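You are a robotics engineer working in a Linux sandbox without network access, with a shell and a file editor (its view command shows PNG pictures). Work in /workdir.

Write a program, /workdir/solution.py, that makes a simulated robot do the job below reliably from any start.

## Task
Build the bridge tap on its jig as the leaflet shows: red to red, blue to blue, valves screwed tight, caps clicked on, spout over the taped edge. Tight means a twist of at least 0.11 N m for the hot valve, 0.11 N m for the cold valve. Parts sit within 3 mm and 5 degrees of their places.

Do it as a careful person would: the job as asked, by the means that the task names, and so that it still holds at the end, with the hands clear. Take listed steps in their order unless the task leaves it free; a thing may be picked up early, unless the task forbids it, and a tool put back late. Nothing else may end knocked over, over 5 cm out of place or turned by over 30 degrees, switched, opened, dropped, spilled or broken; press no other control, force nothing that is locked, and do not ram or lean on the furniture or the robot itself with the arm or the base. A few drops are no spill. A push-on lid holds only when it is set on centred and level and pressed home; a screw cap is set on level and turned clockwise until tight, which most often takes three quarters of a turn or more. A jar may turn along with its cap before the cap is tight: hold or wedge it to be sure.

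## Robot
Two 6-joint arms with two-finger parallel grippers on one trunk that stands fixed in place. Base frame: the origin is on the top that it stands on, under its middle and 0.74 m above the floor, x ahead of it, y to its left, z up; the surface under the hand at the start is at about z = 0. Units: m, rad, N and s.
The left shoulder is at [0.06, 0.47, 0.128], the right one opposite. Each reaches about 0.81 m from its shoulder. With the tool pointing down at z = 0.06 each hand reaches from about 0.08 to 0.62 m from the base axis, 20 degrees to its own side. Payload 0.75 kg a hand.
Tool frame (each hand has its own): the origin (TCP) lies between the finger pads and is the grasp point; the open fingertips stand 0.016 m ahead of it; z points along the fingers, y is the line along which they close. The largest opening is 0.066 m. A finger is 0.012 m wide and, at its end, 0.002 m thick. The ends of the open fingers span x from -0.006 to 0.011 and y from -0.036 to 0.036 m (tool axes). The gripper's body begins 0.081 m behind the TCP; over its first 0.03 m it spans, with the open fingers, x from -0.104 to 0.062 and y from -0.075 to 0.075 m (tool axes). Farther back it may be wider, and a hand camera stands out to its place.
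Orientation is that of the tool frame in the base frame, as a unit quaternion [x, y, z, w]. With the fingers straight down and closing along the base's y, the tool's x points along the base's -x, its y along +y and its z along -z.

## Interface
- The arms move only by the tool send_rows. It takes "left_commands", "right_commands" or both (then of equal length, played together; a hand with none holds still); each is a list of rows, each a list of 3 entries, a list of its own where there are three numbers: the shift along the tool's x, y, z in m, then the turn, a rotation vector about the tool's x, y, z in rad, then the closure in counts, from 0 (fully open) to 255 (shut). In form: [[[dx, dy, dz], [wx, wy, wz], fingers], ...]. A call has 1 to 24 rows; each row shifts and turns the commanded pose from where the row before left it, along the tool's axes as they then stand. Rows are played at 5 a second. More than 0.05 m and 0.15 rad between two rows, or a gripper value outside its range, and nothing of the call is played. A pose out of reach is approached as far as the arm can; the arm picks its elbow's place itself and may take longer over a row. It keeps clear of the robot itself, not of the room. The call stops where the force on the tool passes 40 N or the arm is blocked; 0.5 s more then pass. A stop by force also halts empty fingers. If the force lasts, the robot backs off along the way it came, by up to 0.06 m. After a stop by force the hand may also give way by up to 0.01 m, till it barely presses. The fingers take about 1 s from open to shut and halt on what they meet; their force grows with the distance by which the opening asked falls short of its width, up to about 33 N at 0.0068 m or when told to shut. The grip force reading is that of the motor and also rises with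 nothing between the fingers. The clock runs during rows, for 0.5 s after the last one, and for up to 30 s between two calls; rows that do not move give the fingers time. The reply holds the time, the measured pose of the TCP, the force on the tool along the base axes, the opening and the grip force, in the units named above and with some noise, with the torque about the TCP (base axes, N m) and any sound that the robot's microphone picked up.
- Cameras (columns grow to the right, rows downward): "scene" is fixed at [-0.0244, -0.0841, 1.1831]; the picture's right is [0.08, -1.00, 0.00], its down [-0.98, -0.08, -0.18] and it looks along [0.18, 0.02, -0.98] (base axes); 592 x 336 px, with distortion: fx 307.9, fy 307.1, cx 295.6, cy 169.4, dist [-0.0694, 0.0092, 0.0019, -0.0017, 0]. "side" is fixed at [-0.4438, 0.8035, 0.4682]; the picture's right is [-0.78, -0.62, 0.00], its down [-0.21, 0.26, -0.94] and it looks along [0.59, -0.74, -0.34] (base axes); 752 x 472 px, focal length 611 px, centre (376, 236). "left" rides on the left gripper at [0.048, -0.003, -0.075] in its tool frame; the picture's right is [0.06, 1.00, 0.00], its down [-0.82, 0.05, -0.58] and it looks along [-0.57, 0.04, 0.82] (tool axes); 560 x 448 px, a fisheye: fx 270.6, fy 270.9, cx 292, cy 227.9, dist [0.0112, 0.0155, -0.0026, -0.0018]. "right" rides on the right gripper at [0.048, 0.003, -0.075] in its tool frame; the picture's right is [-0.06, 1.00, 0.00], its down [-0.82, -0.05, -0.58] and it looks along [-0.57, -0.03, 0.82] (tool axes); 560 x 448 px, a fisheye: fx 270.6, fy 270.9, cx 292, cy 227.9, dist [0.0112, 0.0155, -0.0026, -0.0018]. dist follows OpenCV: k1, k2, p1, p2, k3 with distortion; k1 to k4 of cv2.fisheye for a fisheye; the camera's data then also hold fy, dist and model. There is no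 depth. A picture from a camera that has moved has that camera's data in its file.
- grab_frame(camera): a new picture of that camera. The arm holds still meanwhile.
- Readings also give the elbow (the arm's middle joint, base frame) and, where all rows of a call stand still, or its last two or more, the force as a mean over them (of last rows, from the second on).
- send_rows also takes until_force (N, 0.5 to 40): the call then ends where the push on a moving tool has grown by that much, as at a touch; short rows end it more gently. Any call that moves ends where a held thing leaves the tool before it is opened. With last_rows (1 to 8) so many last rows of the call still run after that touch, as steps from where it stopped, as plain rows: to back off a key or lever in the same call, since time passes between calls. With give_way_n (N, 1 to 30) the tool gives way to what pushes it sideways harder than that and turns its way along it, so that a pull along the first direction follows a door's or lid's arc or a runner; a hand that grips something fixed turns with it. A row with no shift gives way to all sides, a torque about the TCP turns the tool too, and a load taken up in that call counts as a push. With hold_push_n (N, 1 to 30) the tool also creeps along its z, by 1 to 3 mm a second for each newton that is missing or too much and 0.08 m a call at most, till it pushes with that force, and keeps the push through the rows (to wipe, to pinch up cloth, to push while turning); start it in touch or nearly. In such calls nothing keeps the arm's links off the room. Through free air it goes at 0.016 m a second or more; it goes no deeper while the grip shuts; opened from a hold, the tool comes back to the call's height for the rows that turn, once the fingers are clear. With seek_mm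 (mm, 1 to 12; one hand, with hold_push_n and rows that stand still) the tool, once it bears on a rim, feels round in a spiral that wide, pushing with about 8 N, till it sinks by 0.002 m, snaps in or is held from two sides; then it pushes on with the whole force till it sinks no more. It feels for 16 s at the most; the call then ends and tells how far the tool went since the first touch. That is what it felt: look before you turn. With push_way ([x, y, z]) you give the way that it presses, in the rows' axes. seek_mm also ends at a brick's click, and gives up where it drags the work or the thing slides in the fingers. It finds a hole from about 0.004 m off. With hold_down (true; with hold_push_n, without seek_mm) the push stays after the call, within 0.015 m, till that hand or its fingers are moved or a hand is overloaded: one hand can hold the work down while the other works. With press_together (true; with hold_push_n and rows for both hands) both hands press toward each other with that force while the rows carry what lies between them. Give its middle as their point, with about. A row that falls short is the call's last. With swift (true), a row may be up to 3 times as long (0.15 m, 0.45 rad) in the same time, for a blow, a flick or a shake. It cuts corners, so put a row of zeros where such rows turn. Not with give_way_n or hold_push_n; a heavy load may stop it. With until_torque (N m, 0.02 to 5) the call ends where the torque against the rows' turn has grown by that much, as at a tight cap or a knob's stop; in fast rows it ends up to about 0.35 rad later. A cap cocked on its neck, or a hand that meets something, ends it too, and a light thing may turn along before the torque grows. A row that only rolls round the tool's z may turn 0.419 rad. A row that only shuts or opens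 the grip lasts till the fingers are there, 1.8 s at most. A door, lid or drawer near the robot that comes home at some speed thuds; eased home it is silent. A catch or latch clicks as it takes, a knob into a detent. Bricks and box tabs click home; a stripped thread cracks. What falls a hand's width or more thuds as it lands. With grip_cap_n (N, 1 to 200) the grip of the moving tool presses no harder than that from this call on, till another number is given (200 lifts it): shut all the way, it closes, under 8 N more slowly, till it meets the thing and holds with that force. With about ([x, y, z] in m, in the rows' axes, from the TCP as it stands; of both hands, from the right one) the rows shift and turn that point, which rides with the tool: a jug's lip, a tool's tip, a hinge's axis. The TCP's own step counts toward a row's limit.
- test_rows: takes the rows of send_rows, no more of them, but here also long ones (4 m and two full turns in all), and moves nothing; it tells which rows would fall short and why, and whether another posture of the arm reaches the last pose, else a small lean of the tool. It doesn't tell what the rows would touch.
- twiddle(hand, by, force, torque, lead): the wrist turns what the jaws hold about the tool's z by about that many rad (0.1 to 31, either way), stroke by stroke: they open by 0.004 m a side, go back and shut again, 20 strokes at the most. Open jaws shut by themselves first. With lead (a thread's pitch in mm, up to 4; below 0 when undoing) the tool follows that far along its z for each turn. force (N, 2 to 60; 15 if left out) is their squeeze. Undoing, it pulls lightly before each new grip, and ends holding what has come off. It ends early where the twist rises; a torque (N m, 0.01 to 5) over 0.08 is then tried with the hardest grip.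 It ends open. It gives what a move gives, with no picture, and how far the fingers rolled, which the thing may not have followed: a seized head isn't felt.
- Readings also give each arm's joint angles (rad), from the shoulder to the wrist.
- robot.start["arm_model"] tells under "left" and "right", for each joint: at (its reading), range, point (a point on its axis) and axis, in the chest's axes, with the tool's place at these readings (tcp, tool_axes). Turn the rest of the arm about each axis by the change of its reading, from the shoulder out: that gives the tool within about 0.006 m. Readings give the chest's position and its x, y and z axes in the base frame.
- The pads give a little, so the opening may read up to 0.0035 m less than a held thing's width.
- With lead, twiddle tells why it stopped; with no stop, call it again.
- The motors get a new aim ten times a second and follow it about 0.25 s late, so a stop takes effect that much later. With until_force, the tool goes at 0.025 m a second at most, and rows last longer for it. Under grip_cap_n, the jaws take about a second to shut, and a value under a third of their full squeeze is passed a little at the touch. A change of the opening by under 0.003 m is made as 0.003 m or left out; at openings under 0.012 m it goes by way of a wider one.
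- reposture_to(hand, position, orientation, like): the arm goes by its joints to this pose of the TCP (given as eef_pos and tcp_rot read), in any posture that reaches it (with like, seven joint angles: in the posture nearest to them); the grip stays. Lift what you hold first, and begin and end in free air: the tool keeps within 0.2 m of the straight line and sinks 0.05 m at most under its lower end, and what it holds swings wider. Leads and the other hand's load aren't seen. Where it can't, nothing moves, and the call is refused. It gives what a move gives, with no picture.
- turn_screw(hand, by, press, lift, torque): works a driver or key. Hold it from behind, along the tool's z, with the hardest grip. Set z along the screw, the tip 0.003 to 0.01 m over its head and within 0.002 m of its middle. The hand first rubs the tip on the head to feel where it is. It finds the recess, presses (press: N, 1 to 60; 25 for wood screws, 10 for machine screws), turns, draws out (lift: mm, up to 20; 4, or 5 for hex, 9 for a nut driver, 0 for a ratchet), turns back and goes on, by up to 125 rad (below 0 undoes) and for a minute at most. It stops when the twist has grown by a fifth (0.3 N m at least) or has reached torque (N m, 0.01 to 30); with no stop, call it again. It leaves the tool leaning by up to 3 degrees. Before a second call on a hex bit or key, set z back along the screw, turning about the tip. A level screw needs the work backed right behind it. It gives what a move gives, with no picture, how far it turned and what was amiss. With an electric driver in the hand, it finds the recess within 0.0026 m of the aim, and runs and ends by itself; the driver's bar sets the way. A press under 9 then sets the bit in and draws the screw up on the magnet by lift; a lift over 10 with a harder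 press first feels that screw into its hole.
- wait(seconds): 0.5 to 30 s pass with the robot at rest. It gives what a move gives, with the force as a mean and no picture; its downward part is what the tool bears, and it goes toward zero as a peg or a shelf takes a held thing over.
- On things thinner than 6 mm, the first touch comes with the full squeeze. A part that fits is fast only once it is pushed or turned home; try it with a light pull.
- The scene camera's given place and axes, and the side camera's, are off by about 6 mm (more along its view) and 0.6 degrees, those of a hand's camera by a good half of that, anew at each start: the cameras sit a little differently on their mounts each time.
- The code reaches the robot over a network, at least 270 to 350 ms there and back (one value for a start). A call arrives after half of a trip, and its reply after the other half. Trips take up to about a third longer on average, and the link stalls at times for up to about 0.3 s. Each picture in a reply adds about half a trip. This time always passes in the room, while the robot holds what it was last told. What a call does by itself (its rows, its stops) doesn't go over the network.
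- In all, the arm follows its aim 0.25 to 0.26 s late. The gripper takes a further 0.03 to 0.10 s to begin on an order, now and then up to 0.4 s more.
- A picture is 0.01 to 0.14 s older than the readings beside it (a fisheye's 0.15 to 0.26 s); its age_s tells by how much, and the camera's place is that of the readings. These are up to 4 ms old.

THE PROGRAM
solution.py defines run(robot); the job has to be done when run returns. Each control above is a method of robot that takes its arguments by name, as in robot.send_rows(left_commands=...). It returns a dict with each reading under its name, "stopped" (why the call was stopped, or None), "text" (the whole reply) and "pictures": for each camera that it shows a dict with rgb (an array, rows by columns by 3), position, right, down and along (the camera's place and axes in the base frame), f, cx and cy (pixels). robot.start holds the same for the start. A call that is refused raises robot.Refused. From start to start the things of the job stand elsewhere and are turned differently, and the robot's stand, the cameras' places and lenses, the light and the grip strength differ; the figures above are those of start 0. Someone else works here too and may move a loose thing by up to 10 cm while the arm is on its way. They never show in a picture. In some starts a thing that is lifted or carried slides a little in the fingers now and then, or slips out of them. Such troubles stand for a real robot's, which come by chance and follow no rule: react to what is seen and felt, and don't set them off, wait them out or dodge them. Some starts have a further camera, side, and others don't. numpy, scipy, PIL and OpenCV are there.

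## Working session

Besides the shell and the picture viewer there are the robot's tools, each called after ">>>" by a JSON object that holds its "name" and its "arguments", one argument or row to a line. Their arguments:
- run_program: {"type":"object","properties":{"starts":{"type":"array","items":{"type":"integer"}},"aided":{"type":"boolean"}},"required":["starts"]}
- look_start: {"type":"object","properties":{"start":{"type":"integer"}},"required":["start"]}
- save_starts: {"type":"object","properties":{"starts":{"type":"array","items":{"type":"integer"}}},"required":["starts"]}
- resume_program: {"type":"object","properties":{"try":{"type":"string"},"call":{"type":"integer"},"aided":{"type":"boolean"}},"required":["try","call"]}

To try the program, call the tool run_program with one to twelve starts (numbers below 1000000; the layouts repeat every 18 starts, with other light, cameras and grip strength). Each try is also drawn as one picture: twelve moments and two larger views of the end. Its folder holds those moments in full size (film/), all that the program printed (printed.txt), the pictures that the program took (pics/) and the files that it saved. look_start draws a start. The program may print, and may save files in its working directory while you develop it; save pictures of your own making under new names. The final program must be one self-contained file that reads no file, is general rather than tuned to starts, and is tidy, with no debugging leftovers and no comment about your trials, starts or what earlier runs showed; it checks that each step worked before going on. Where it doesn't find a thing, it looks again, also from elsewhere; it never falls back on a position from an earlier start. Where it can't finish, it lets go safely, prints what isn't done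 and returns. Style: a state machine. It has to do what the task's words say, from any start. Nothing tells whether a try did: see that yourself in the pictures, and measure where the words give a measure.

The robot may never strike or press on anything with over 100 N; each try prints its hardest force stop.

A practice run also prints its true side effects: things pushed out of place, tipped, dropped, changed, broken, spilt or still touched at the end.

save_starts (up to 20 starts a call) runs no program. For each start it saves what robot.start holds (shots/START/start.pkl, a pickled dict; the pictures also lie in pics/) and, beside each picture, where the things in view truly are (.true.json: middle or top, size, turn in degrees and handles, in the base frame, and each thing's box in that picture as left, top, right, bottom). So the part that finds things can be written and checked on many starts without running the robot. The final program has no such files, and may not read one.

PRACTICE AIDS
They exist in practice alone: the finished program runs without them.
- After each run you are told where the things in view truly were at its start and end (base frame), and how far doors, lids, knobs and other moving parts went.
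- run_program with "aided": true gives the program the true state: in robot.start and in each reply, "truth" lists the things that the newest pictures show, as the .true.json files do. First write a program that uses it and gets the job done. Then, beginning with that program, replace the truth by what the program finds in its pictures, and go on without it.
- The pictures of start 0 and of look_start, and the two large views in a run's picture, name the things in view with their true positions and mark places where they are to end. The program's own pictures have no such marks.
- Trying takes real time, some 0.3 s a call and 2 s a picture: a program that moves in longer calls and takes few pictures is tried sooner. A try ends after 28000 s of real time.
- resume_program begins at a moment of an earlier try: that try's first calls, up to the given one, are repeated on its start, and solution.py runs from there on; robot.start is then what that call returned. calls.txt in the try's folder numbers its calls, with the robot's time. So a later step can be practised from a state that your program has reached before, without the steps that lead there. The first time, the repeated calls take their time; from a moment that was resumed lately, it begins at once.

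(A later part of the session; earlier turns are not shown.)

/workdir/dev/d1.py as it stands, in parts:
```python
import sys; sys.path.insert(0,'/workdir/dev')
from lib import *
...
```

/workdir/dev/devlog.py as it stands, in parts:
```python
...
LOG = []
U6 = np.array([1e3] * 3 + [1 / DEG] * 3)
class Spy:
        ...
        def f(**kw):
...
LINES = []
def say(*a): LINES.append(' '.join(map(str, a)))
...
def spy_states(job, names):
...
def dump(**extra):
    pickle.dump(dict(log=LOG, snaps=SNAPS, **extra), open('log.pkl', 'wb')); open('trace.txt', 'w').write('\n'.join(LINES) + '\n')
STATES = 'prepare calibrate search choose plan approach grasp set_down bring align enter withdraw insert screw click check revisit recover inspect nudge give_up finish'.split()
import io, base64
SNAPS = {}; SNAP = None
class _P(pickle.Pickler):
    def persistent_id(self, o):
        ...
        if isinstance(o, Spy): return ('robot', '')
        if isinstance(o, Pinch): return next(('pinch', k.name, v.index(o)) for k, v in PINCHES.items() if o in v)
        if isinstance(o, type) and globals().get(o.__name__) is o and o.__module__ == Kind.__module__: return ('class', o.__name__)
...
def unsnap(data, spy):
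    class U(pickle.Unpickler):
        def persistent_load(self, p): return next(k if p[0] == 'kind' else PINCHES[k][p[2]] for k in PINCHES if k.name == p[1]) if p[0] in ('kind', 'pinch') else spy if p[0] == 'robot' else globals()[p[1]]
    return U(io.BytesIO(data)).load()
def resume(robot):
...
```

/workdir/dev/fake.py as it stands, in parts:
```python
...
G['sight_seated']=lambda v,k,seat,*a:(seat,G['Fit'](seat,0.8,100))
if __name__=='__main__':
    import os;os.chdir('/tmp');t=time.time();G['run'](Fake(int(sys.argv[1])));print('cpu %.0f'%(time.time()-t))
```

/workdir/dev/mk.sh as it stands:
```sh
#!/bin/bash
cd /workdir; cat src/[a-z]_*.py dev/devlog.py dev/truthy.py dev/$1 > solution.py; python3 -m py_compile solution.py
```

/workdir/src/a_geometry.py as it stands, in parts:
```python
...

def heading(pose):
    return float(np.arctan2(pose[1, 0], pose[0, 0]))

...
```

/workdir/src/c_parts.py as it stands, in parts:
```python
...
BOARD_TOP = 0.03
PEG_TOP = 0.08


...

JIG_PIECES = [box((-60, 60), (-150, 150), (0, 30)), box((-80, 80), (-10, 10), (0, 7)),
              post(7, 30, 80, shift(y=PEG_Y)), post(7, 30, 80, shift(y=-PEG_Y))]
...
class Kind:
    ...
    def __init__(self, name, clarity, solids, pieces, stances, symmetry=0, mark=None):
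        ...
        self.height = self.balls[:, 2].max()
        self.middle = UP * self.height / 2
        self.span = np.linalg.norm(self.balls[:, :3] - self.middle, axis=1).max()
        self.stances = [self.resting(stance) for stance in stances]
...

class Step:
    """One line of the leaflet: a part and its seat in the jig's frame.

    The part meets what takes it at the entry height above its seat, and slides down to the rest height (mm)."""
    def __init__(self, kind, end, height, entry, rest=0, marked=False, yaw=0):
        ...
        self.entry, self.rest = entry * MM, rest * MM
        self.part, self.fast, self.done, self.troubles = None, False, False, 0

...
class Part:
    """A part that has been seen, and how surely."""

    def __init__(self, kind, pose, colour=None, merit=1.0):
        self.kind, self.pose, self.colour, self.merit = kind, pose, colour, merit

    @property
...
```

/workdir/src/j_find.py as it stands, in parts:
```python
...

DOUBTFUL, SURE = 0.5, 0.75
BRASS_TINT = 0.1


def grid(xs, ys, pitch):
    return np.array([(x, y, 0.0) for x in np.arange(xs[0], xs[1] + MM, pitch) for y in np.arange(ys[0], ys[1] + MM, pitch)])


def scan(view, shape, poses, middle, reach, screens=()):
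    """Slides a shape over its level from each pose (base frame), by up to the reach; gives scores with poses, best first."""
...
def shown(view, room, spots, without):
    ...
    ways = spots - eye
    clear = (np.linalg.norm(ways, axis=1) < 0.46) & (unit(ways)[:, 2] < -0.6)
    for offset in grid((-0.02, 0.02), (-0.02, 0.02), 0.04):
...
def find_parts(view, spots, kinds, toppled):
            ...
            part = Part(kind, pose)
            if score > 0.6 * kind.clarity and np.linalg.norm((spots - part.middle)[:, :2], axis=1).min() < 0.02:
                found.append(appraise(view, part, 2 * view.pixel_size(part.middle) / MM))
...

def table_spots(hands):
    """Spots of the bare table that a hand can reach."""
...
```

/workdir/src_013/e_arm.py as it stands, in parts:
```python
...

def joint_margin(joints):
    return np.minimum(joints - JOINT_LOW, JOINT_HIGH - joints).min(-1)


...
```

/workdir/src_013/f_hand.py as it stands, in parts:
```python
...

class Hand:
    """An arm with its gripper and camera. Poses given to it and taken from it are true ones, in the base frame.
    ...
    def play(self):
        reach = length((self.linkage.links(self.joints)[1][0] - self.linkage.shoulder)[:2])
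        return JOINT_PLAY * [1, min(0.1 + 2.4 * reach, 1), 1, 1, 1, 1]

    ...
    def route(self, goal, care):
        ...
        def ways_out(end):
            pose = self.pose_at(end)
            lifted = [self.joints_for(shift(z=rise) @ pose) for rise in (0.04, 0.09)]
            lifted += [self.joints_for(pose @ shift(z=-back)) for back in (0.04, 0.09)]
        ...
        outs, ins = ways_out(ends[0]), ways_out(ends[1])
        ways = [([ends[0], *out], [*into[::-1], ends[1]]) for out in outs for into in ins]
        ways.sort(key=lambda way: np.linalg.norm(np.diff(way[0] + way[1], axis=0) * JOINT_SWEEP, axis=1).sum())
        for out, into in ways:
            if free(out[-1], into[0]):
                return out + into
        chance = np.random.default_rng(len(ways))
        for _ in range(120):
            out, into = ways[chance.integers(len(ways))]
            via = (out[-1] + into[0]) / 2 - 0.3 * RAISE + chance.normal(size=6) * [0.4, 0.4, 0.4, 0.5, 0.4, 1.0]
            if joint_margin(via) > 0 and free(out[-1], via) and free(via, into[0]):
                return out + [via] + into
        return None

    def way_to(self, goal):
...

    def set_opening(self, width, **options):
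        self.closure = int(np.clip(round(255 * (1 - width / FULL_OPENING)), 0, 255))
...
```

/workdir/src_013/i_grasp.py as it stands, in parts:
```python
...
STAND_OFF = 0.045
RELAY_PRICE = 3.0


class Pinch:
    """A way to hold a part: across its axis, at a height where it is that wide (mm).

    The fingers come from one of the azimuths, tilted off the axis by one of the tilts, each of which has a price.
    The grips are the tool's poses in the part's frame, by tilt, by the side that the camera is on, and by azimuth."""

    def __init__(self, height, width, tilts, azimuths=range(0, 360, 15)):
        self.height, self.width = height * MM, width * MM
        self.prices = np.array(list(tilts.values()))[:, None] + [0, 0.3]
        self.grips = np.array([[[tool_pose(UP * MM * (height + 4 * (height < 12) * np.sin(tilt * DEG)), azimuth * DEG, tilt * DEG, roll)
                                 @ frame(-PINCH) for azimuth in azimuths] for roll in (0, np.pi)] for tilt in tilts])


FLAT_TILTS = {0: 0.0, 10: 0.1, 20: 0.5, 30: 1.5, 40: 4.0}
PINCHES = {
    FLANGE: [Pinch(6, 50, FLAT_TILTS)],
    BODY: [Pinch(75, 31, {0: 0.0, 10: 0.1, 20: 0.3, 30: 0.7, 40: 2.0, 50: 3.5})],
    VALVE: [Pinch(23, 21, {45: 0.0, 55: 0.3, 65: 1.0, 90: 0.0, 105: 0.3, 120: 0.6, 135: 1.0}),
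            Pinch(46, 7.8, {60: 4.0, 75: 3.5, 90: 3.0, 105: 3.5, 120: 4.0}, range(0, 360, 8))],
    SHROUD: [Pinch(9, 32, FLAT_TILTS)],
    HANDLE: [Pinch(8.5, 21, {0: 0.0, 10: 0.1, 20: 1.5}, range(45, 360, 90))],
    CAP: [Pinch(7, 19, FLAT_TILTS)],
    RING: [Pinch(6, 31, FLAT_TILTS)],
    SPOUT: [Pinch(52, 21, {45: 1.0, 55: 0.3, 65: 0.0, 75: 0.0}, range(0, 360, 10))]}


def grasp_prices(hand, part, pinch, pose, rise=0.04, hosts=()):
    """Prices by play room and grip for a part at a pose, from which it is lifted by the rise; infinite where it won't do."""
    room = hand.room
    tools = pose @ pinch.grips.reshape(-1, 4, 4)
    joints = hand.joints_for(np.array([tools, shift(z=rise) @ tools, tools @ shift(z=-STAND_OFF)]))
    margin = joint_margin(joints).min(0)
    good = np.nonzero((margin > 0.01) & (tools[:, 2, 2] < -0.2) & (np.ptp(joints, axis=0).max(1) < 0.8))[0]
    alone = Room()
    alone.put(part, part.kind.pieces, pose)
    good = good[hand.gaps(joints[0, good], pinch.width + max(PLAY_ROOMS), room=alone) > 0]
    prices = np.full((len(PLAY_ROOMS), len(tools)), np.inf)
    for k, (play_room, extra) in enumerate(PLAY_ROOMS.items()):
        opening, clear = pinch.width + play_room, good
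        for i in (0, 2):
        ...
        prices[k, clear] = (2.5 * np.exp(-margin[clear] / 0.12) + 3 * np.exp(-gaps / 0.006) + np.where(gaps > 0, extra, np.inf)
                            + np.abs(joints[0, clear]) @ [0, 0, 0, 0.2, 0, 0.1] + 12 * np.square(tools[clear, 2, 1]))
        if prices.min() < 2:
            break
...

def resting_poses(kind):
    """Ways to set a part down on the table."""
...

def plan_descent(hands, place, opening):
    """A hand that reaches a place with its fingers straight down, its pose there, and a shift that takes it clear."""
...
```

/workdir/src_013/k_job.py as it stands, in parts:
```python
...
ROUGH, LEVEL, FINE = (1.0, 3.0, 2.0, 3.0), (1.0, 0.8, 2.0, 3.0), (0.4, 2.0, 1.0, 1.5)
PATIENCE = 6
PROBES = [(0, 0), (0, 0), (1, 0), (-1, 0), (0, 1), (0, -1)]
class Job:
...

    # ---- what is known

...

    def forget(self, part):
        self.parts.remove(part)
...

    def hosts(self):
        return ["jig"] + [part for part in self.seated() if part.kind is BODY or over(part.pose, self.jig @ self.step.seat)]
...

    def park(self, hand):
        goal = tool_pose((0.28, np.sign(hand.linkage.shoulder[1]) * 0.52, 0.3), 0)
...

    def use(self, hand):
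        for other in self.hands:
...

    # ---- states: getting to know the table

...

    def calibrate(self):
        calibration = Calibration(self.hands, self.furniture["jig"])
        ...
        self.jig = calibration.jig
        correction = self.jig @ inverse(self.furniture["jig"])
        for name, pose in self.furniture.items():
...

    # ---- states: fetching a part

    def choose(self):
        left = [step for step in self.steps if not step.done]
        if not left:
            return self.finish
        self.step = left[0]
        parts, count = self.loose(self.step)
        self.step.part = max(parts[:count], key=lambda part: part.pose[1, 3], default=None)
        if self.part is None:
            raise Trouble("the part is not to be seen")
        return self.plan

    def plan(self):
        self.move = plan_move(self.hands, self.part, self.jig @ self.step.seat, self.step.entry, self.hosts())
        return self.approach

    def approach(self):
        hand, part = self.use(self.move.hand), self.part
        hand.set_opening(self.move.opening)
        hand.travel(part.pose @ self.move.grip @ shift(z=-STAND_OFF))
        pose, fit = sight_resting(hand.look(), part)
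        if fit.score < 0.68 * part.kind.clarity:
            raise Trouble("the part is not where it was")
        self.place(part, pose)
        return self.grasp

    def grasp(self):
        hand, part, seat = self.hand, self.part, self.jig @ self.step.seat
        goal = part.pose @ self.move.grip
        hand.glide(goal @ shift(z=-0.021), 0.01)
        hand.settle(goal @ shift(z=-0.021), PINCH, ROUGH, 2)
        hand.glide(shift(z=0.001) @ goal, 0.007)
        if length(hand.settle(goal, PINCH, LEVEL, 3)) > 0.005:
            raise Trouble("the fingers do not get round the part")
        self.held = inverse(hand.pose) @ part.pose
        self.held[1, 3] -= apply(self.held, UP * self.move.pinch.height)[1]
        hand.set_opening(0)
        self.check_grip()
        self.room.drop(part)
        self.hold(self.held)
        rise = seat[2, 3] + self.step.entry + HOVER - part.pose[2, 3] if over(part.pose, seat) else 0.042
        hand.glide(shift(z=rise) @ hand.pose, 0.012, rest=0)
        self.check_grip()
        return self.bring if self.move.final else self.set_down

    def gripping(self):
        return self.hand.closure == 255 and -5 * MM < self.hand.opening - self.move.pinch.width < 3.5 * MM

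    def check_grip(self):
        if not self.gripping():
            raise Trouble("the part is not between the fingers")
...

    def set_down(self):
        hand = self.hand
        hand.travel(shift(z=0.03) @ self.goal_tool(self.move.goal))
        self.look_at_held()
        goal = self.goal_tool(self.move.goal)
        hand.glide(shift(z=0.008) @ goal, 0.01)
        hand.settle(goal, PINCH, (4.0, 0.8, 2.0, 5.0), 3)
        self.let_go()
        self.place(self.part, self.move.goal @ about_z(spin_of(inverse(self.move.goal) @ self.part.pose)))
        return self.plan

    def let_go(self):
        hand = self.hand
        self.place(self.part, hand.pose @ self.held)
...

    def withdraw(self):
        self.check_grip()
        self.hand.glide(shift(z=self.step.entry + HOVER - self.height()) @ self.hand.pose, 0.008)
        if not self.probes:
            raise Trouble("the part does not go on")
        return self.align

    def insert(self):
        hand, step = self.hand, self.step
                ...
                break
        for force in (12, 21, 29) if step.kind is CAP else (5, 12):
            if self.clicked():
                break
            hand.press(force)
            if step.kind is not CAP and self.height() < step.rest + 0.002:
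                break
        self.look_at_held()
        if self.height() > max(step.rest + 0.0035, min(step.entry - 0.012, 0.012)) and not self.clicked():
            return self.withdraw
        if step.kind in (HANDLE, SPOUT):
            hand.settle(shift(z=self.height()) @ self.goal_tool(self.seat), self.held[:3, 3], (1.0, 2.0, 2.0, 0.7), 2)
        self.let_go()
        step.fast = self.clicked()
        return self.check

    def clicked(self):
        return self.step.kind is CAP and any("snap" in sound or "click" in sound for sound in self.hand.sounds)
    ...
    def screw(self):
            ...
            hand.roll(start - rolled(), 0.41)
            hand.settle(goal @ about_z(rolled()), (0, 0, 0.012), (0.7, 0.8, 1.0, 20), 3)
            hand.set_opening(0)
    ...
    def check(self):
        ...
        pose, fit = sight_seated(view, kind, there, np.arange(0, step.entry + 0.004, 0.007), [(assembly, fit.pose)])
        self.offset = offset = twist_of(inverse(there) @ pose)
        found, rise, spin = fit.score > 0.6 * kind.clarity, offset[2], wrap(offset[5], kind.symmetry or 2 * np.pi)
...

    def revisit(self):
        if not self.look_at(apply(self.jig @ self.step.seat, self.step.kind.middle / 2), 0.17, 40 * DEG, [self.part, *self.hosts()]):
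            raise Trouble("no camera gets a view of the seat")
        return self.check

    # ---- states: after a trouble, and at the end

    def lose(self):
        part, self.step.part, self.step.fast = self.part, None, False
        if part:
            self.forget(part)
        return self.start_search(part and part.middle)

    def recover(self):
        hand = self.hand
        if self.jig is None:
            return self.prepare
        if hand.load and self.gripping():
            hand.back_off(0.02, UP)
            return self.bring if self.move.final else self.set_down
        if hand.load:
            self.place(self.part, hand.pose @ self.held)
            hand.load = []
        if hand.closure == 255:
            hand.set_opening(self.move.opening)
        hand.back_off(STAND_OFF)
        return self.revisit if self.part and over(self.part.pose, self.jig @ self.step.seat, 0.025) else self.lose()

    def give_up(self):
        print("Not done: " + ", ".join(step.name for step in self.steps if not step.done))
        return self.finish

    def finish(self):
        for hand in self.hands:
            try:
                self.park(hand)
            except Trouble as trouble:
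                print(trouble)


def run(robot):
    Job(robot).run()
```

```bash
cd /workdir; python3 - <<'E'
import sys; sys.path.insert(0,'/workdir/dev')
from sub import sub
sub('src/c_parts.py',
('box((-80, 80), (-10, 10), (0, 7)),','box((-80, 80), (-10, 10), (0, 14)),'),
('''    """A part that has been seen, and how surely."""

    def __init__(self, kind, pose, colour=None, merit=1.0):
        self.kind, self.pose, self.colour, self.merit = kind, pose, colour, merit
''','''    """A part that has been seen, and how plainly. One that is not sure still needs a close look."""

    def __init__(self, kind, pose, colour=None, merit=1.0):
        self.kind, self.pose, self.colour, self.merit, self.sure = kind, pose, colour, merit, False
'''),
('self.part, self.fast, self.done, self.troubles = None, False, False, 0','self.part, self.fast, self.done, self.troubles, self.moves = None, False, False, 0, 0'))
sub('src/e_arm.py',
('''def joint_margin(joints):
    return np.minimum(joints - JOINT_LOW, JOINT_HIGH - joints).min(-1)
''','''def wrist_reach(joints):
    """How far the wrist is out from the shoulder, on the level."""
    lean, bend = joints[..., 1], joints[..., 2]
    return UPPER_ARM[0] * np.cos(lean) + UPPER_ARM[2] * np.sin(lean) + FOREARM * np.sin(lean + bend)


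def joint_margin(joints):
    """The angle that is left to the nearest joint limit, or till the wrist comes over the shoulder."""
    return np.minimum(np.minimum(joints - JOINT_LOW, JOINT_HIGH - joints).min(-1), (wrist_reach(joints) - 0.07) / FOREARM)
'''))
sub('src/f_hand.py',
('''        reach = length((self.linkage.links(self.joints)[1][0] - self.linkage.shoulder)[:2])
        return JOINT_PLAY * [1, min(0.1 + 2.4 * reach, 1), 1, 1, 1, 1]''','''        return JOINT_PLAY * [1, min(0.1 + 2.4 * abs(wrist_reach(self.joints)), 1), 1, 1, 1, 1]'''),
('for rise in (0.04, 0.09)]','for rise in (0.04, 0.09, 0.16)]'),
('''        ways = [([ends[0], *out], [*into[::-1], ends[1]]) for out in outs for into in ins]
        ways.sort(key=lambda way: np.linalg.norm(np.diff(way[0] + way[1], axis=0) * JOINT_SWEEP, axis=1).sum())
        for out, into in ways:
            if free(out[-1], into[0]):
                return out + into
        chance = np.random.default_rng(len(ways))
        for _ in range(120):
            out, into = ways[chance.integers(len(ways))]
            via = (out[-1] + into[0]) / 2 - 0.3 * RAISE + chance.normal(size=6) * [0.4, 0.4, 0.4, 0.5, 0.4, 1.0]
            if joint_margin(via) > 0 and free(out[-1], via) and free(via, into[0]):
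                return out + [via] + into
        return None
''','''        ways = [([ends[0], *out], [], [*into[::-1], ends[1]]) for out in outs for into in ins]
        chance = np.random.default_rng(len(ways))
        detours = [(out, [(out[-1] + into[0]) / 2 - 0.3 * RAISE + chance.normal(size=6) * [0.4, 0.4, 0.4, 0.5, 0.4, 1.0]], into)
                   for out, _, into in (ways[i] for i in chance.integers(len(ways), size=200))]
        for out, via, into in sorted(ways, key=way_length) + sorted(detours, key=way_length):
            middle = [out[-1], *via, into[0]]
            if all(joint_margin(joints) > 0 for joints in via) and all(map(free, middle, middle[1:])):
                return out + via + into
        return None
'''),
('''class Hand:''','''def way_length(stretches):
    return np.linalg.norm(np.diff(sum(stretches, []), axis=0) * JOINT_SWEEP, axis=1).sum()


class Hand:'''),
('''    def set_opening(''','''    def relax(self):
        """Takes the push off, so that the hand does not plunge when it lets go."""
        self.press(1)

    def set_opening('''))
s=open('/workdir/src/i_grasp.py').read()
a=s.index('class Pinch');b=s.index('def grasp_prices')
s=s[:a]+'''class Pinch:
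    """A way to hold a part: across its axis, at a height where it is that wide (mm).

    The fingers come from one of the azimuths, tilted off the axis by one of the tilts, each of which has a price.
    Putting the part on its seat with this hold has a further price.
    The grips are the tool's poses in the part's frame, by tilt, by the side that the camera is on, and by azimuth."""

    def __init__(self, height, width, tilts, azimuths=range(0, 360, 15), seating=0.0):
        self.height, self.width, self.seating = height * MM, width * MM, seating
        self.prices = np.array(list(tilts.values()))[:, None] + [0, 0.3]
        places = {tilt: UP * MM * (height + 4 * (height < 12) * np.sin(tilt * DEG) * np.sign(90 - tilt)) for tilt in tilts}
        self.grips = np.array([[[tool_pose(place, azimuth * DEG, tilt * DEG, roll) @ frame(-PINCH) for azimuth in azimuths]
                                for roll in (0, np.pi)] for tilt, place in places.items()])


FLAT_TILTS = {0: 0.0, 10: 0.1, 20: 0.5, 30: 1.5, 40: 4.0}
TOPPLED_TILTS = {40: 0.5, 45: 0.0, 50: 0.3, 90: 0.0, 130: 0.3, 135: 0.0, 140: 0.5, 170: 0.1}
PINCHES = {
    FLANGE: [Pinch(6, 50, FLAT_TILTS)],
    BODY: [Pinch(75, 31, {0: 0.0, 10: 0.1, 20: 0.3, 30: 0.7, 40: 2.0, 50: 3.5})],
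    VALVE: [Pinch(23, 21, {45: 0.0, 55: 0.3, 65: 1.0, 90: 0.0, 105: 0.3, 120: 0.6, 135: 1.0}),
            Pinch(46, 7.8, {60: 4.0, 75: 3.5, 90: 3.0, 105: 3.5, 120: 4.0}, range(0, 360, 8), np.inf)],
    SHROUD: [Pinch(9, 32, FLAT_TILTS)],
    HANDLE: [Pinch(8.5, 21, {0: 0.0, 10: 0.1, 20: 1.5}, range(45, 360, 90))],
    CAP: [Pinch(7, 19, FLAT_TILTS)],
    RING: [Pinch(6, 31, FLAT_TILTS)],
    SPOUT: [Pinch(52, 21, {45: 1.0, 55: 0.3, 65: 0.0, 75: 0.0}, range(0, 360, 10))]}
RIGHTING_PINCHES = {
    FLANGE: Pinch(5, 50, TOPPLED_TILTS, seating=8), BODY: Pinch(79, 31, TOPPLED_TILTS, seating=8),
    SHROUD: Pinch(9, 32, TOPPLED_TILTS, seating=8), CAP: Pinch(7, 19, TOPPLED_TILTS, seating=8),
    SPOUT: Pinch(105, 21, {45: 0.6, 55: 0.2, 65: 0.0, 75: 0.0, 90: 0.0}, (90, 270))}


'''+s[b:]
a=s.index('def resting_poses');b=s.index('def plan_descent')
s=s[:a]+'''def resting_poses(part):
    """Ways to set a part down on the table; a toppled one may stay so."""
    kind = part.kind
    stances = [stance for stance in kind.stances if kind.toppled(part.pose) or not kind.toppled(stance)]
    turns = [range(0, 360 if abs(stance[2, 2]) < 0.5 else max(round(kind.symmetry / DEG), 1), 45) for stance in stances]
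    return [about_z(yaw * DEG) @ stance for stance, yaws in zip(stances, turns) for yaw in yaws]


def free_spots(room, part):
    """Poses on the table with room all round, those between the arms first."""
    poses = np.array([frame(spot) @ rest for spot in grid((0.1, 0.52), (-0.35, 0.35), 0.035)
                      for rest in resting_poses(part)]).reshape(-1, 4, 4)
    points = part.kind.balls[:, :3] @ poses[:, :3, :3].transpose(0, 2, 1) + poses[:, None, :3, 3]
    gaps = room.gaps(np.dstack([points, np.zeros(points.shape[:2])]), (part, "table"))
    far = np.hypot(poses[:, 0, 3] - 0.06, np.abs(poses[:, 1, 3]) + 0.47)
    return [poses[i] for i in np.argsort(far - 2 * gaps) if gaps[i] > 0.022]


def over(pose, seat, reach=0.012):
    return length(pose[:2, 3] - seat[:2, 3]) < reach


def plan_move(hands, part, seat, entry, hosts):
    """The next move for a part: onto its seat, or else to a spot from which a hand can bring it there."""
    kind, near = part.kind, hosts if over(part.pose, seat) else ()
    pinches = PINCHES[kind] + ([RIGHTING_PINCHES[kind]] if kind.toppled(part.pose) and kind in RIGHTING_PINCHES else [])
    taking = {(hand, pinch): grasp_prices(hand, part, pinch, part.pose, hosts=near) for hand in hands for pinch in pinches}
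    seating = {(hand, pinch): grasp_prices(hand, part, pinch, seat, entry + 0.03, hosts) + pinch.seating
               for hand, pinch in taking if np.isfinite(pinch.seating)}

    def onto_seat(prices):
        return cheapest(Move(hand, kind, pinch, prices[hand, pinch], seating[hand, pinch], seat) for hand, pinch in seating)

    best = onto_seat(taking)
    least = RELAY_PRICE + sum(min((prices.min((0, 3)) + pinch.prices).min() for (_, pinch), prices in table.items())
                              for table in (taking, seating))
    ways = [way for way, prices in taking.items() if np.isfinite(prices).any()]
    for count, spot in enumerate(free_spots(hands[0].room, part)[:400] if best.price > least + 1 else ()):
        there = {(hand, pinch): grasp_prices(hand, part, pinch, spot) for hand, pinch in {*ways, *seating}}
        first = cheapest(Move(hand, kind, pinch, taking[hand, pinch], there[hand, pinch], spot, False) for hand, pinch in ways)
        first.price += RELAY_PRICE + min(onto_seat(there).price, DEAD_END_PRICE)
        best = cheapest([best, first])
        if best.price < least + 1.5 + 0.03 * count:
            break
    if not np.isfinite(best.price):
        raise Trouble(f"no hand can bring the {kind.name} to its place")
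    return best


'''+s[b:]
open('/workdir/src/i_grasp.py','w').write(s)
sub('src/i_grasp.py',
('RELAY_PRICE = 3.0\n','RELAY_PRICE, DEAD_END_PRICE = 3.0, 40.0\nHEAVY_REACH = 0.47\n'),
('''    prices = np.full((len(PLAY_ROOMS), len(tools)), np.inf)
''','''    prices = np.full((len(PLAY_ROOMS), len(tools)), np.inf)
    strain = (part.kind is BODY) * np.square((wrist_reach(joints[0]) - HEAVY_REACH).clip(0) / 0.035)
'''),
('''+ 12 * np.square(tools[clear, 2, 1]))''','''+ 12 * np.square(tools[clear, 2, 1])
                            + strain[clear])'''))
sub('src/j_find.py',('''def grid(xs, ys, pitch):
    return np.array([(x, y, 0.0) for x in np.arange(xs[0], xs[1] + MM, pitch) for y in np.arange(ys[0], ys[1] + MM, pitch)])


''',''),
('DOUBTFUL, SURE = 0.5, 0.75\n','DOUBTFUL, LIKELY, SURE = 0.5, 0.62, 0.8\n'),
('axis=1).min() < 0.02:','axis=1).min() < 0.03:'),
('(np.linalg.norm(ways, axis=1) < 0.46)','(np.linalg.norm(ways, axis=1) < 0.43)'))
s=open('/workdir/src/j_find.py').read()
a=s.index('def table_spots')
s=s[:a]+'''def resting_spots(hands, levels):
    """Spots that a hand can reach on those levels of the table and the boards."""
    spots = np.vstack([TABLE_SPOTS + level * UP for level in levels])
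    reach = np.min([np.linalg.norm((spots - hand.linkage.shoulder)[:, :2], axis=1) for hand in hands], axis=0)
    room = hands[0].room
    loose = ["table", *(owner for owner in room.things if isinstance(owner, Part))]
    below, low, high = (room.gaps(np.column_stack([spots + height * UP, np.zeros(len(spots))])[:, None], loose)
                        for height in (-0.002, 0.01, 0.05))
    return spots[(reach < 0.68) & (np.minimum(low, high) > 0.004) & ((below < 0) | (spots[:, 2] == 0))]
'''
s=s.replace('BRASS_TINT = 0.1\n','BRASS_TINT = 0.1\nTABLE_SPOTS = grid((-0.06, 0.66), (-0.56, 0.56), 0.02)\n')
open('/workdir/src/j_find.py','w').write(s)
sub('src/a_geometry.py',('''def heading(pose):''','''def grid(xs, ys, pitch):
    return np.array([(x, y, 0.0) for x in np.arange(xs[0], xs[1] + MM, pitch) for y in np.arange(ys[0], ys[1] + MM, pitch)])


def heading(pose):'''))
E
cat > /tmp/x.py <<'E'
import sys; sys.path.insert(0,'/workdir/dev')
from d1 import *
for k in PINCHES: print(k.name,len(resting_poses(Part(k,k.stances[0] if k is not SPOUT else np.eye(4)))),len(resting_poses(Part(k,k.stances[-1]))),k.span,[s[:3,3] for s in k.stances])
SC=pickle.load(open('/workdir/dev/scenes.pkl','rb'))
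SC+=[(int(e['run'].split('start')[1]),e) for e in pickle.load(open('/workdir/dev/surveys.pkl','rb')) if e['cam']=='scene']
for s,e in SC[::2]:
    v=V(e);r={n:find_furniture(v,*f[:4]) for n,f in FURNITURE.items()}
    print(s,[round(x[1],2) for x in r.values()],round(appraise(v,Part(SPOUT,r['parts board'][0]@SPOUT_ON_BOARD),6).merit,2))
E
python3 /tmp/x.py
```

```text
base flange 1 2 0.026248809496813377 [array([0., 0., 0.]), array([-0.   ,  0.   ,  0.016])]
tap body 8 16 0.12229881438509532 [array([0., 0., 0.]), array([-0.061,  0.   ,  0.016])]
valve 8 8 0.03189435686763412 [array([-0.031,  0.   ,  0.009])]
valve shroud 1 10 0.019704060495238034 [array([0., 0., 0.]), array([-0.   ,  0.   ,  0.023]), array([-0.011,  0.   ,  0.016])]
cross handle 2 4 0.029347061181658377 [array([0., 0., 0.]), array([-0.   ,  0.   ,  0.016])]
index cap 1 10 0.011800423721205947 [array([0., 0., 0.]), array([-0.   ,  0.   ,  0.014]), array([-0.007,  0.   ,  0.009])]
bearing ring 1 1 0.016140012391568974 [array([0., 0., 0.])]
spout 0 16 0.12987091846638898 [array([0.   , 0.097, 0.015]), array([ 0.   , -0.097,  0.015])]
0 [0.88, 0.75, 0.97] 0.75
13 [0.88, 0.86, 0.98] 1.01
3 [0.85, 0.83, 0.99] 0.99
0 [0.88, 0.75, 0.97] 0.74
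2 [0.79, 0.66, 0.97] 0.57
21 [0.85, 0.75, 0.99] 0.63
25 [0.87, 0.81, 0.98] 0.86
27 [0.89, 0.76, 0.98] 0.79
32 [0.87, 0.84, 0.97] 0.86
36 [0.81, 0.76, 0.99] 0.79
38 [0.87, 0.79, 0.99] 0.86
40 [0.84, 0.78, 0.99] 0.84
42 [0.84, 0.7, 0.98] 0.63
47 [0.87, 0.73, 0.98] 0.73
51 [0.81, 0.78, 0.97] 0.91
```

```bash
cd /workdir; python3 - <<'E'
import sys; sys.path.insert(0,'/workdir/dev')
from sub import sub
sub('src/c_parts.py',('''        self.middle = UP * self.height / 2
''','''        self.middle = (self.balls[:, :3].min(0) + self.balls[:, :3].max(0)) / 2
'''))
s=open('/workdir/src/k_job.py').read()
def between(a,b,new):
    global s
    i=s.index(a);j=s.index(b,i);s=s[:i]+new+s[j:]
between('PATIENCE = 6','    # ---- what is known','''PATIENCE = 7
PROBES = [(0, 0), (0, 0), (1, 0), (-1, 0), (0, 1), (0, -1)]
PARKING = [(0.28, 0.52, 0.3), (0.2, 0.68, 0.3)]


class Job:
    """Each state is a method that does one thing, checks it and gives the next state."""

    def __init__(self, robot):
        self.robot, self.room = robot, Room()
        self.room.put("table", TABLE_PIECES)
        self.room.put("fixtures", FIXED_PIECES)
        self.hands = [Hand(robot, side, self.room) for side in ("left", "right")]
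        for hand in self.hands:
            self.room.put(hand, FOOT_PIECES, frame(hand.linkage.shoulder))
        self.steps, self.parts, self.furniture = leaflet_steps(), [], {}
        self.hand, self.step, self.scene_error = self.hands[0], self.steps[0], np.eye(4)
        self.jig = self.move = self.held = self.seat = self.aim = self.unseen = self.lost = None
        self.probes, self.second_look, self.second_try = [], False, False

    def run(self, state=None):
        state = state or self.overview
        while state:
            try:
                state = state()
            except Trouble as trouble:
                state = self.recover if self.count(trouble) else self.give_up

    def count(self, trouble):
        print(f"{self.step.name}: {trouble}")
        self.step.troubles += 1
        return self.step.troubles < PATIENCE

''')
between('    def forget(self','    def hosts(self','''    def remember(self, part, sure):
        part.sure = sure
        self.parts.append(part)
        self.place(part, part.pose)
        return part

    def forget(self, part):
        self.parts.remove(part)
        self.room.drop(part)

    def seated(self):
        return [step.part for step in self.steps if step.done]

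    def loose(self, step):
        """The loose parts that would surely do for a step, the plainest first, and how many such steps are left."""
        wanted = (step.kind, step.colour)
        parts = [part for part in self.parts if (part.kind, part.colour) == wanted and part.sure and part not in self.seated()]
        return (sorted(parts, key=lambda part: -part.merit),
                sum((other.kind, other.colour) == wanted and not other.done for other in self.steps))

    def missing(self):
        """The kinds of which too few parts are known."""
        short = [step.kind for step, (parts, count) in zip(self.steps, map(self.loose, self.steps)) if len(parts) < count]
        return list(dict.fromkeys(short))

    def take_stock(self, sightings, level):
        """Notes each sighting unless a plainer one speaks against it; it is sure if its merit is over the level."""
        for part in sorted(sightings, key=lambda part: -part.merit):
            rivals = list(filter(part.clashes, self.parts))
            free = self.room.gaps(np.append(part.middle, 0)[None, None], self.parts)[0] > 0
            if free and all(rival.merit < part.merit and rival not in self.seated() for rival in rivals):
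                for rival in rivals:
                    self.forget(rival)
                self.remember(part, part.merit > level or any(rival.sure and rival.kind is part.kind for rival in rivals))

''')
between('    def park(self','    def use(self','''    def park(self, hand, place=PARKING[0]):
        goal = tool_pose(np.array(place) * [1, np.sign(hand.linkage.shoulder[1]), 1], 0)
        if length(hand.pose[:3, 3] - goal[:3, 3]) > 0.03:
            hand.travel(goal, rest=0)

''')
between('    # ---- states: getting to know','    def calibrate','''    def look_at_part(self, part, slant, without=()):
        return self.look_at(part.middle, 0.145 + 1.4 * part.kind.span, slant, [part, *without])

    # ---- states: getting to know the table

    def overview(self):
        """Finds the large things in the picture from above, with both arms out of the way."""
        for hand in self.hands:
            self.park(hand, PARKING[self.step.troubles % 2])
        view = View(self.robot.grab_frame(camera="scene")["pictures"]["scene"])
        view.pose = self.scene_error @ view.told
        for name in FURNITURE if self.jig is None else ["parts board"]:
            shape, middle, spots, yaws, pieces = FURNITURE[name]
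            pose, score = find_furniture(view, shape, middle, spots, yaws)
            if score > 0.55:
                self.furniture[name] = pose
                self.room.put(name, pieces, pose)
        if len(self.furniture) < len(FURNITURE):
            raise Trouble("the jig, the parts board or the leaflet is not to be seen")
        if SPOUT in self.missing():
            self.take_stock([find_standing_spout(view, self.furniture["parts board"], self.lost is not None)],
                            np.inf if self.lost else -np.inf)
        large = [kind for kind in (BODY, SPOUT) if kind in self.missing()]
        self.take_stock(find_parts(view, TABLE_SPOTS, large, self.lost is not None)[:3], np.inf)
        return self.calibrate if self.jig is None else self.start_search()

''')
between('        correction = self.jig @','    # ---- states: fetching','''        self.scene_error = self.jig @ inverse(self.furniture["jig"])
        for name, pose in self.furniture.items():
            self.furniture[name] = self.scene_error @ pose
            self.room.put(name, FURNITURE[name][-1], self.furniture[name])
        for part in self.parts:
            self.place(part, self.scene_error @ part.pose)
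        return self.start_search()

    def start_search(self):
        """While parts are unknown, the hands keep as high over the table as a small part stands."""
        self.unseen = resting_spots(self.hands, (0, BOARD_TOP, PARTS_BOARD_TOP) if self.lost else (0,))
        self.room.put("table", TABLE_PIECES, shift(z=0.025))
        return self.search

    def hunches(self):
        return sorted((part for part in self.parts if not part.sure and part.kind in self.missing()), key=lambda part: -part.merit)

    def search(self):
        """Looks at one more stretch of the table, near where a part was lost first, till all the parts are known."""
        spots, lost = self.unseen, self.lost
        if any(lost or not len(spots) or part.kind is BODY for part in self.hunches()):
            return self.examine
        if not self.missing() or not len(spots):
            return self.choose
        apart = np.linalg.norm(spots[:, None] - spots, axis=2)
        worth = np.exp(-np.linalg.norm((spots - lost.middle)[:, :2], axis=1) / 0.08) if lost else np.ones(len(spots))
        best = (np.exp(-(apart / 0.13) ** 4) @ worth).argmax()
        left = apart[best] > 0.03
        if self.look_at(spots[best] + 0.01 * UP, 0.3):
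            view = self.hand.look()
            clear = shown(view, self.room, spots, ["table"])
            kinds = self.missing() if lost else list(dict.fromkeys(SMALL_KINDS + self.missing()))
            self.take_stock(find_parts(view, spots[clear], kinds, lost is not None), np.inf if lost else SURE)
            left &= ~clear
        self.unseen = spots[left]
        return self.search

    def examine(self):
        """Takes a close look at a doubtful sighting; what shows there replaces it."""
        part = self.hunches()[0]
        seen = self.look_at_part(part, 30 * DEG)
        self.forget(part)
        if seen:
            view, sightings = self.hand.look(), []
            if part.kind in SMALL_KINDS:
                level = apply(part.pose, part.kind.balls[:, :3])[:, 2].min()
                spots = grid((-0.02, 0.02), (-0.02, 0.02), 0.02) + [*part.middle[:2], level * (level > 0.012)]
                sightings = find_parts(view, spots, SMALL_KINDS, self.lost is not None)
            self.take_stock([each for each in (appraise(view, part, 12), *sightings) if each.merit > LIKELY], LIKELY)
        return self.search

''')
between('    def choose(self','    def grasp(self','''    def choose(self):
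        self.room.put("table", TABLE_PIECES)
        left = [step for step in self.steps if not step.done]
        if not left:
            return self.finish
        self.step, lost, self.lost = left[0], self.lost, None
        parts, count = self.loose(self.step)
        self.step.part = max(parts[:count], key=lambda part: part.pose[1, 3], default=None)
        if self.part is None:
            if lost and over(lost.pose, self.jig @ self.step.seat, 0.025):
                self.step.part = self.remember(lost, True)
            raise Trouble("the part is not to be seen")
        return self.plan

    def plan(self):
        self.step.moves += 1
        if self.step.moves > 2 * PATIENCE:
            raise Trouble("the part gets no nearer to its place")
        self.move = plan_move(self.hands, self.part, self.jig @ self.step.seat, self.step.entry, self.hosts())
        return self.approach

    def approach(self):
        """Goes to stand off the part and measures it from there."""
        hand, part = self.use(self.move.hand), self.part
        hand.set_opening(self.move.opening)
        hand.travel(part.pose @ self.move.grip @ shift(z=-STAND_OFF))
        view = hand.look()
        pose, fit = sight_resting(view, part)
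        if fit.score < 0.68 * part.kind.clarity:
            raise Trouble("the part is not where it was")
        if part.kind is BODY and band_contrast(view, pose) < -0.1:
            pose = pose @ about_z(np.pi)
        if part.colour and {"red": 1, "blue": -1}[part.colour] * view.tint(apply(pose, part.kind.mark)) < -0.15:
            raise Trouble("the part has the other colour")
        moved = np.linalg.norm(apply(pose, part.kind.balls[:, :3]) - apply(part.pose, part.kind.balls[:, :3]), axis=1).max()
        self.place(part, pose)
        return self.grasp if moved < 0.016 else self.plan

''')
s=s.replace('if length(hand.settle(goal, PINCH, LEVEL, 3)) > 0.005:','if length(hand.settle(goal, PINCH, LEVEL, 5)) > 0.005:')
s=s.replace('''        self.hold(self.held)
        rise = seat[2, 3] + self.step.entry + HOVER - part.pose[2, 3] if over(part.pose, seat) else 0.042
        hand.glide(shift(z=rise) @ hand.pose, 0.012, rest=0)
        self.check_grip()
        return self.bring if self.move.final else self.set_down
''','''        self.hold(self.held)
        self.lift(0.042)
        self.check_grip()
        self.second_try = False
        return self.bring if self.move.final else self.set_down

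    def lift(self, rise):
        """Raises the held part by so much, or till it is clear of what takes it if it is over its seat."""
        pose, seat = self.hand.pose @ self.held, self.jig @ self.step.seat
        self.hand.back_off(max(seat[2, 3] + self.step.entry + HOVER - pose[2, 3], 0.002) if over(pose, seat) else rise, UP)
''').replace('''        hand, part, seat = self.hand, self.part, self.jig @ self.step.seat
        goal = part.pose @ self.move.grip
''','''        hand, part = self.hand, self.part
        goal = part.pose @ self.move.grip
''')
between('    def set_down(self','    def let_go(self','''    def set_down(self):
        """Sets the part down on a free spot, to take it anew from there."""
        hand, part, toppled = self.hand, self.part, self.part.kind.toppled(self.part.pose)
        hand.travel(shift(z=0.03) @ self.goal_tool(self.move.goal))
        self.look_at_held()
        goal = self.goal_tool(self.move.goal)
        hand.glide(shift(z=0.008) @ goal, 0.01)
        hand.settle(goal, PINCH, (4.0, 0.8, 2.0, 5.0), 4)
        self.let_go()
        self.place(part, self.move.goal @ about_z(spin_of(inverse(self.move.goal) @ part.pose)))
        return self.doubt() if toppled else self.plan

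''')
between('    def withdraw(self','    def insert(self','''    def withdraw(self):
        self.check_grip()
        self.hand.back_off(max(self.step.entry + HOVER - self.height(), 0.002), UP)
        if not self.probes:
            raise Trouble("the part does not go on")
        return self.align

''')
s=s.replace('''        for force in (12, 21, 29) if step.kind is CAP else (5, 12):
            if self.clicked():
                break
            hand.press(force)
            if step.kind is not CAP and self.height() < step.rest + 0.002:
                break
        self.look_at_held()
''','''        for force in (12, 21, 29) if step.kind is CAP else (5, 12):
            if self.clicked():
                break
            hand.press(force)
            if step.kind is not CAP and self.height() < step.rest + 0.002:
                break
        if force > 5:
            hand.relax()
        self.look_at_held()
''')
s=s.replace('''        step.fast = self.clicked()
        return self.check

    def clicked''','''        step.fast = self.clicked()
        return self.revisit if step.kind is SPOUT else self.check

    def clicked''')
s=s.replace('(0.7, 0.8, 1.0, 20), 3)','(0.7, 0.8, 1.0, 20), 4)')
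s=s.replace("self.offset = offset = twist_of","offset = twist_of")
between('    def revisit(self','def run(robot)','''    def revisit(self):
        """Gets another view of the seat, with the whole part in it."""
        if not self.look_at_part(Part(self.step.kind, self.jig @ self.step.seat), 40 * DEG, [self.part, *self.hosts()]):
            raise Trouble("no camera gets a view of the seat")
        return self.check

    # ---- states: after a trouble, and at the end

    def doubt(self):
        """Has the part looked at closely, since it may have rolled or tipped."""
        self.lost, self.step.part, self.step.fast = self.part, None, False
        self.lost.sure = False
        return self.start_search()

    def lose(self):
        """Gives the part's place up and has it searched for."""
        if self.part:
            self.forget(self.part)
        self.lost = self.part or Part(self.step.kind, self.jig, self.step.colour)
        self.step.part, self.step.fast = None, False
        return self.overview if self.step.kind in (BODY, SPOUT) else self.start_search()

    def recover(self):
        """Tries once more with a part that is still held; else frees the hand and finds out where the part is."""
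        if self.jig is None:
            return self.overview
        if self.hand.load and self.gripping():
            self.lift(0.02)
            self.second_try = not self.second_try
            return self.put_back if not self.second_try else self.bring if self.move.final else self.set_down
        self.free_hand()
        return self.revisit if self.part and over(self.part.pose, self.jig @ self.step.seat, 0.025) else self.lose()

    def free_hand(self):
        hand = self.hand
        if hand.load:
            self.place(self.part, hand.pose @ self.held)
            hand.load = []
        if hand.closure == 255:
            hand.set_opening(max(self.move.opening, min(hand.opening + 0.012, FULL_OPENING)))
        hand.back_off(STAND_OFF)

    def put_back(self):
        """Sets the held part down by touch, where it was taken from or else on a free spot."""
        hand, part = self.hand, self.part
        homes = [] if over(part.pose, self.jig @ self.step.seat) else [part.pose]
        spins = np.arange(0, 2 * np.pi - 0.01, part.kind.symmetry or np.pi / 4)
        for spot in homes + free_spots(self.room, part)[:60]:
            for goal in (spot @ about_z(spin) @ inverse(self.held) for spin in spins):
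                joints = hand.joints_for(np.array([goal, shift(z=0.045) @ goal]))
                if joint_margin(joints).min() > 0 and hand.gaps(joints, self.move.opening).min() > 0 \\
                        and hand.way_to(shift(z=0.045) @ goal):
                    hand.travel(shift(z=0.045) @ goal)
                    hand.glide(shift(z=0.018) @ goal, 0.008)
                    for force in (4, 4):
                        hand.press(force)
                    self.free_hand()
                    self.place(part, spot)
                    return self.doubt()
        raise Trouble("there is no place to set the part down")

    def give_up(self):
        print("Not done: " + ", ".join(step.name for step in self.steps if not step.done))
        try:
            if self.hand.load and self.gripping():
                self.lift(0.02)
                self.put_back()
            else:
                self.free_hand()
        except Trouble as trouble:
            print(trouble)
        return self.finish

    def finish(self):
        for hand in self.hands:
            try:
                self.park(hand)
            except Trouble as trouble:
                print(trouble)


''')
open('/workdir/src/k_job.py','w').write(s)
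sub('src/c_parts.py',('PEG_TOP = 0.08\n','PARTS_BOARD_TOP = 0.022\n'),
('''

class Step:''','''SMALL_KINDS = [FLANGE, VALVE, SHROUD, HANDLE, CAP, RING]


class Step:'''))
sub('src/j_find.py',('''def resting_spots''','''def find_standing_spout(view, board, any_way):
    """The spout on the peg of its board, turned as it is handed out or else any way that fits."""
    peg = frame((board @ SPOUT_ON_BOARD)[:3, 3])
    poses = [peg @ about_z(yaw * DEG) @ inverse(peg) @ board @ SPOUT_ON_BOARD for yaw in range(0, 360, 10)]
    return max((appraise(view, Part(SPOUT, pose), 3) for pose in poses), key=lambda part: part.merit) if any_way \\
        else Part(SPOUT, poses[0])


def resting_spots'''))
E
grep -n "PEG_TOP\|BOARD_TOP" src/*.py
cat > dev/aided.py <<'E'
def truth_near(job, kind, point):
    T = [t for t in job.robot.truth or [] if KINDS.get(t['name']) is kind]
    return min(T, key=lambda t: length(np.array(t['centre'][:2]) - point[:2]), default=None)
class DevJob(Job):
    def calibrate(self):
        r = super().calibrate()
        say('jig', self.jig[:3, 3] * 1e3, *[h.errors * 1e3 for h in self.hands]); say('furniture', {k: (v[:2, 3] * 1e3, round(heading(v) / DEG)) for k, v in self.furniture.items()})
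        return r
    def take_stock(self, sightings, level):
        super().take_stock(sightings, level)
        for p in sightings:
            t = truth_near(self, p.kind, p.middle); d = length(np.array(t['centre'][:2]) - p.middle[:2]) * 1e3 if t else 999
            say(f'  #{LOG[-1]["n"]} SEEN {p.kind.name} {p.colour} {p.middle * 1e3} lean {lean_of(p.pose) / DEG:.0f} merit {p.merit:.2f}', 'kept' if p in self.parts else 'ignored', 'sure' if p.sure else '',
                '' if not self.robot.truth else f'true {d:.0f} mm {t["name"]} tilt {t["tilt"]}' if d < 30 else 'FALSE')
    def enter(self):
        r = super().enter(); say('  entered', r.__name__, 'depth %.1f' % ((self.step.entry - self.height()) * 1e3), 'lean %.1f' % (angle_between((self.hand.pose @ self.held)[:3, 2], UP) / DEG)); return r
    def let_go(self):
        if self.move.final: say('  foot-seat', twist_of(inverse(self.seat) @ self.hand.pose @ self.held)[:3] * 1e3, 'lean %.1f' % (angle_between((self.hand.pose @ self.held)[:3, 2], UP) / DEG))
        super().let_go()
    def tighten(self):
        n = len(LOG); r = super().tighten(); say('  TIGHTEN', r, [e['r'][self.hand.side + '_wrist_torque'][2] for e in LOG[n:]], self.hand.opening); return r
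    def count(self, trouble):
        say('  TROUBLE', trouble); return super().count(trouble)
    def check(self):
        s = self.part.pose; k = self.part.kind; r = super().check(); c = truth_near(self, k, s[:3, 3])
        say('  CHECK', 'seen', SEATED[-1] * U6, r.__name__, *(['TRUTH', c['name'], np.array(c['centre']) * 1e3, c['foot_top_z'], 'yaw', c['yaw'], 'tilt', c['tilt']] if c else []))
        return r
SEATED = []; _seated = sight_seated
def sight_seated(view, kind, seat, rises, screens):
    pose, fit = _seated(view, kind, seat, rises, screens); SEATED.append(twist_of(inverse(seat) @ pose)); return pose, fit
_find = find_parts
def find_parts(view, spots, kinds, toppled):
    if hasattr(view, 'entry'): view.entry.update(spots=spots, kinds=[k.name for k in kinds], toppled=toppled)
    n = len(LINES); t = time.process_time(); r = _find(view, spots, kinds, toppled); del LINES[n:]
    if hasattr(view, 'entry'): view.entry['fits'] = [dict(name=p.kind.name, pose=inverse(view.pose) @ p.pose, score=p.merit) for p in r]
    say(f'  #{LOG[-1]["n"]} view at', view.pose[:3, 3] * 1e3, len(spots), 'spots', len(kinds), 'kinds', '%.1f s' % (time.process_time() - t)); return r
def run(robot):
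    job = resume(robot) if SNAP else DevJob(Spy(robot)); spy_states(job, [s for s in STATES if hasattr(job, s)])
    try: job.run(getattr(job, SNAP[0])) if SNAP else job.run()
    except Exception as e: say(traceback.format_exc()[-700:]); print('ENDED', job.robot.tag, repr(e))
    dump(jig=job.jig)
E
python3 - <<'E'
import sys; sys.path.insert(0,'/workdir/dev')
from sub import sub
sub('dev/devlog.py',("STATES = 'prepare calibrate search choose","STATES = 'overview examine put_back calibrate search choose"),
("return next(('pinch', k.name, v.index(o)) for k, v in PINCHES.items() if o in v)","return next(('pinch', k.name, pinches_of(k).index(o)) for k in PINCHES if o in pinches_of(k))"),
("else PINCHES[k][p[2]] for k","else pinches_of(k)[p[2]] for k"),
("class _P(","def pinches_of(k): return PINCHES[k] + [RIGHTING_PINCHES.get(k)]\nclass _P("))
sub('dev/fake.py',("if __name__","""def fake_find(view,spots,kinds,toppled):
    return [p for p in G['true_parts'](JOB[0].robot.start['truth']) if p.kind in kinds and p.kind is not G['SPOUT'] and len(spots) and np.linalg.norm((spots-p.middle)[:,:2],axis=1).min()<0.02]
G['_find']=fake_find;G['appraise']=lambda v,p,s:G['Part'](p.kind,p.pose,p.colour,1.1);G['band_contrast']=lambda *a:0.3;G['View'].tint=lambda *a:0
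G['_seated']=G['sight_seated']
G['sight_seated']=lambda v,k,seat,*a:(G['SEATED'].append(np.zeros(6)) or seat,G['Fit'](seat,0.8,100))
if __name__"""))
E
bash dev/mk.sh aided.py; export OMP_NUM_THREADS=1 OPENBLAS_NUM_THREADS=1; timeout 500 python3 dev/fake.py 12; grep -c . /tmp/trace.txt; grep -A1 "plan:" /tmp/trace.txt | grep -v "^--" | paste - - | cut -c1-120; tail -5 /tmp/trace.txt
```

```text
src/c_parts.py:6:BOARD_TOP = 0.03
src/c_parts.py:7:PARTS_BOARD_TOP = 0.022
src/k_job.py:180:        self.unseen = resting_spots(self.hands, (0, BOARD_TOP, PARTS_BOARD_TOP) if self.lost else (0,))
base flange (red): the part is not to be seen
base flange (red): the part is not to be seen
base flange (red): the part is not to be seen
base flange (red): the part is not to be seen
base flange (red): the part is not to be seen
base flange (red): the part is not to be seen
base flange (red): the part is not to be seen
Not done: base flange (red), base flange (blue), tap body, valve (red), valve (blue), valve shroud (red), valve shroud (blue), cross handle (red), cross handle (blue), index cap (red), index cap (blue), bearing ring, spout
cpu 29
490
  #669 view at [ 481.3 -581.7  303.6] 7 spots 6 kinds 0.0 s
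[669 t=1441] search:base flange (red)
  #672 view at [ -49.9 -337.4  310.7] 2 spots 6 kinds 0.0 s
[672 t=1449] choose:base flange (red)
  TROUBLE the part is not to be seen
```

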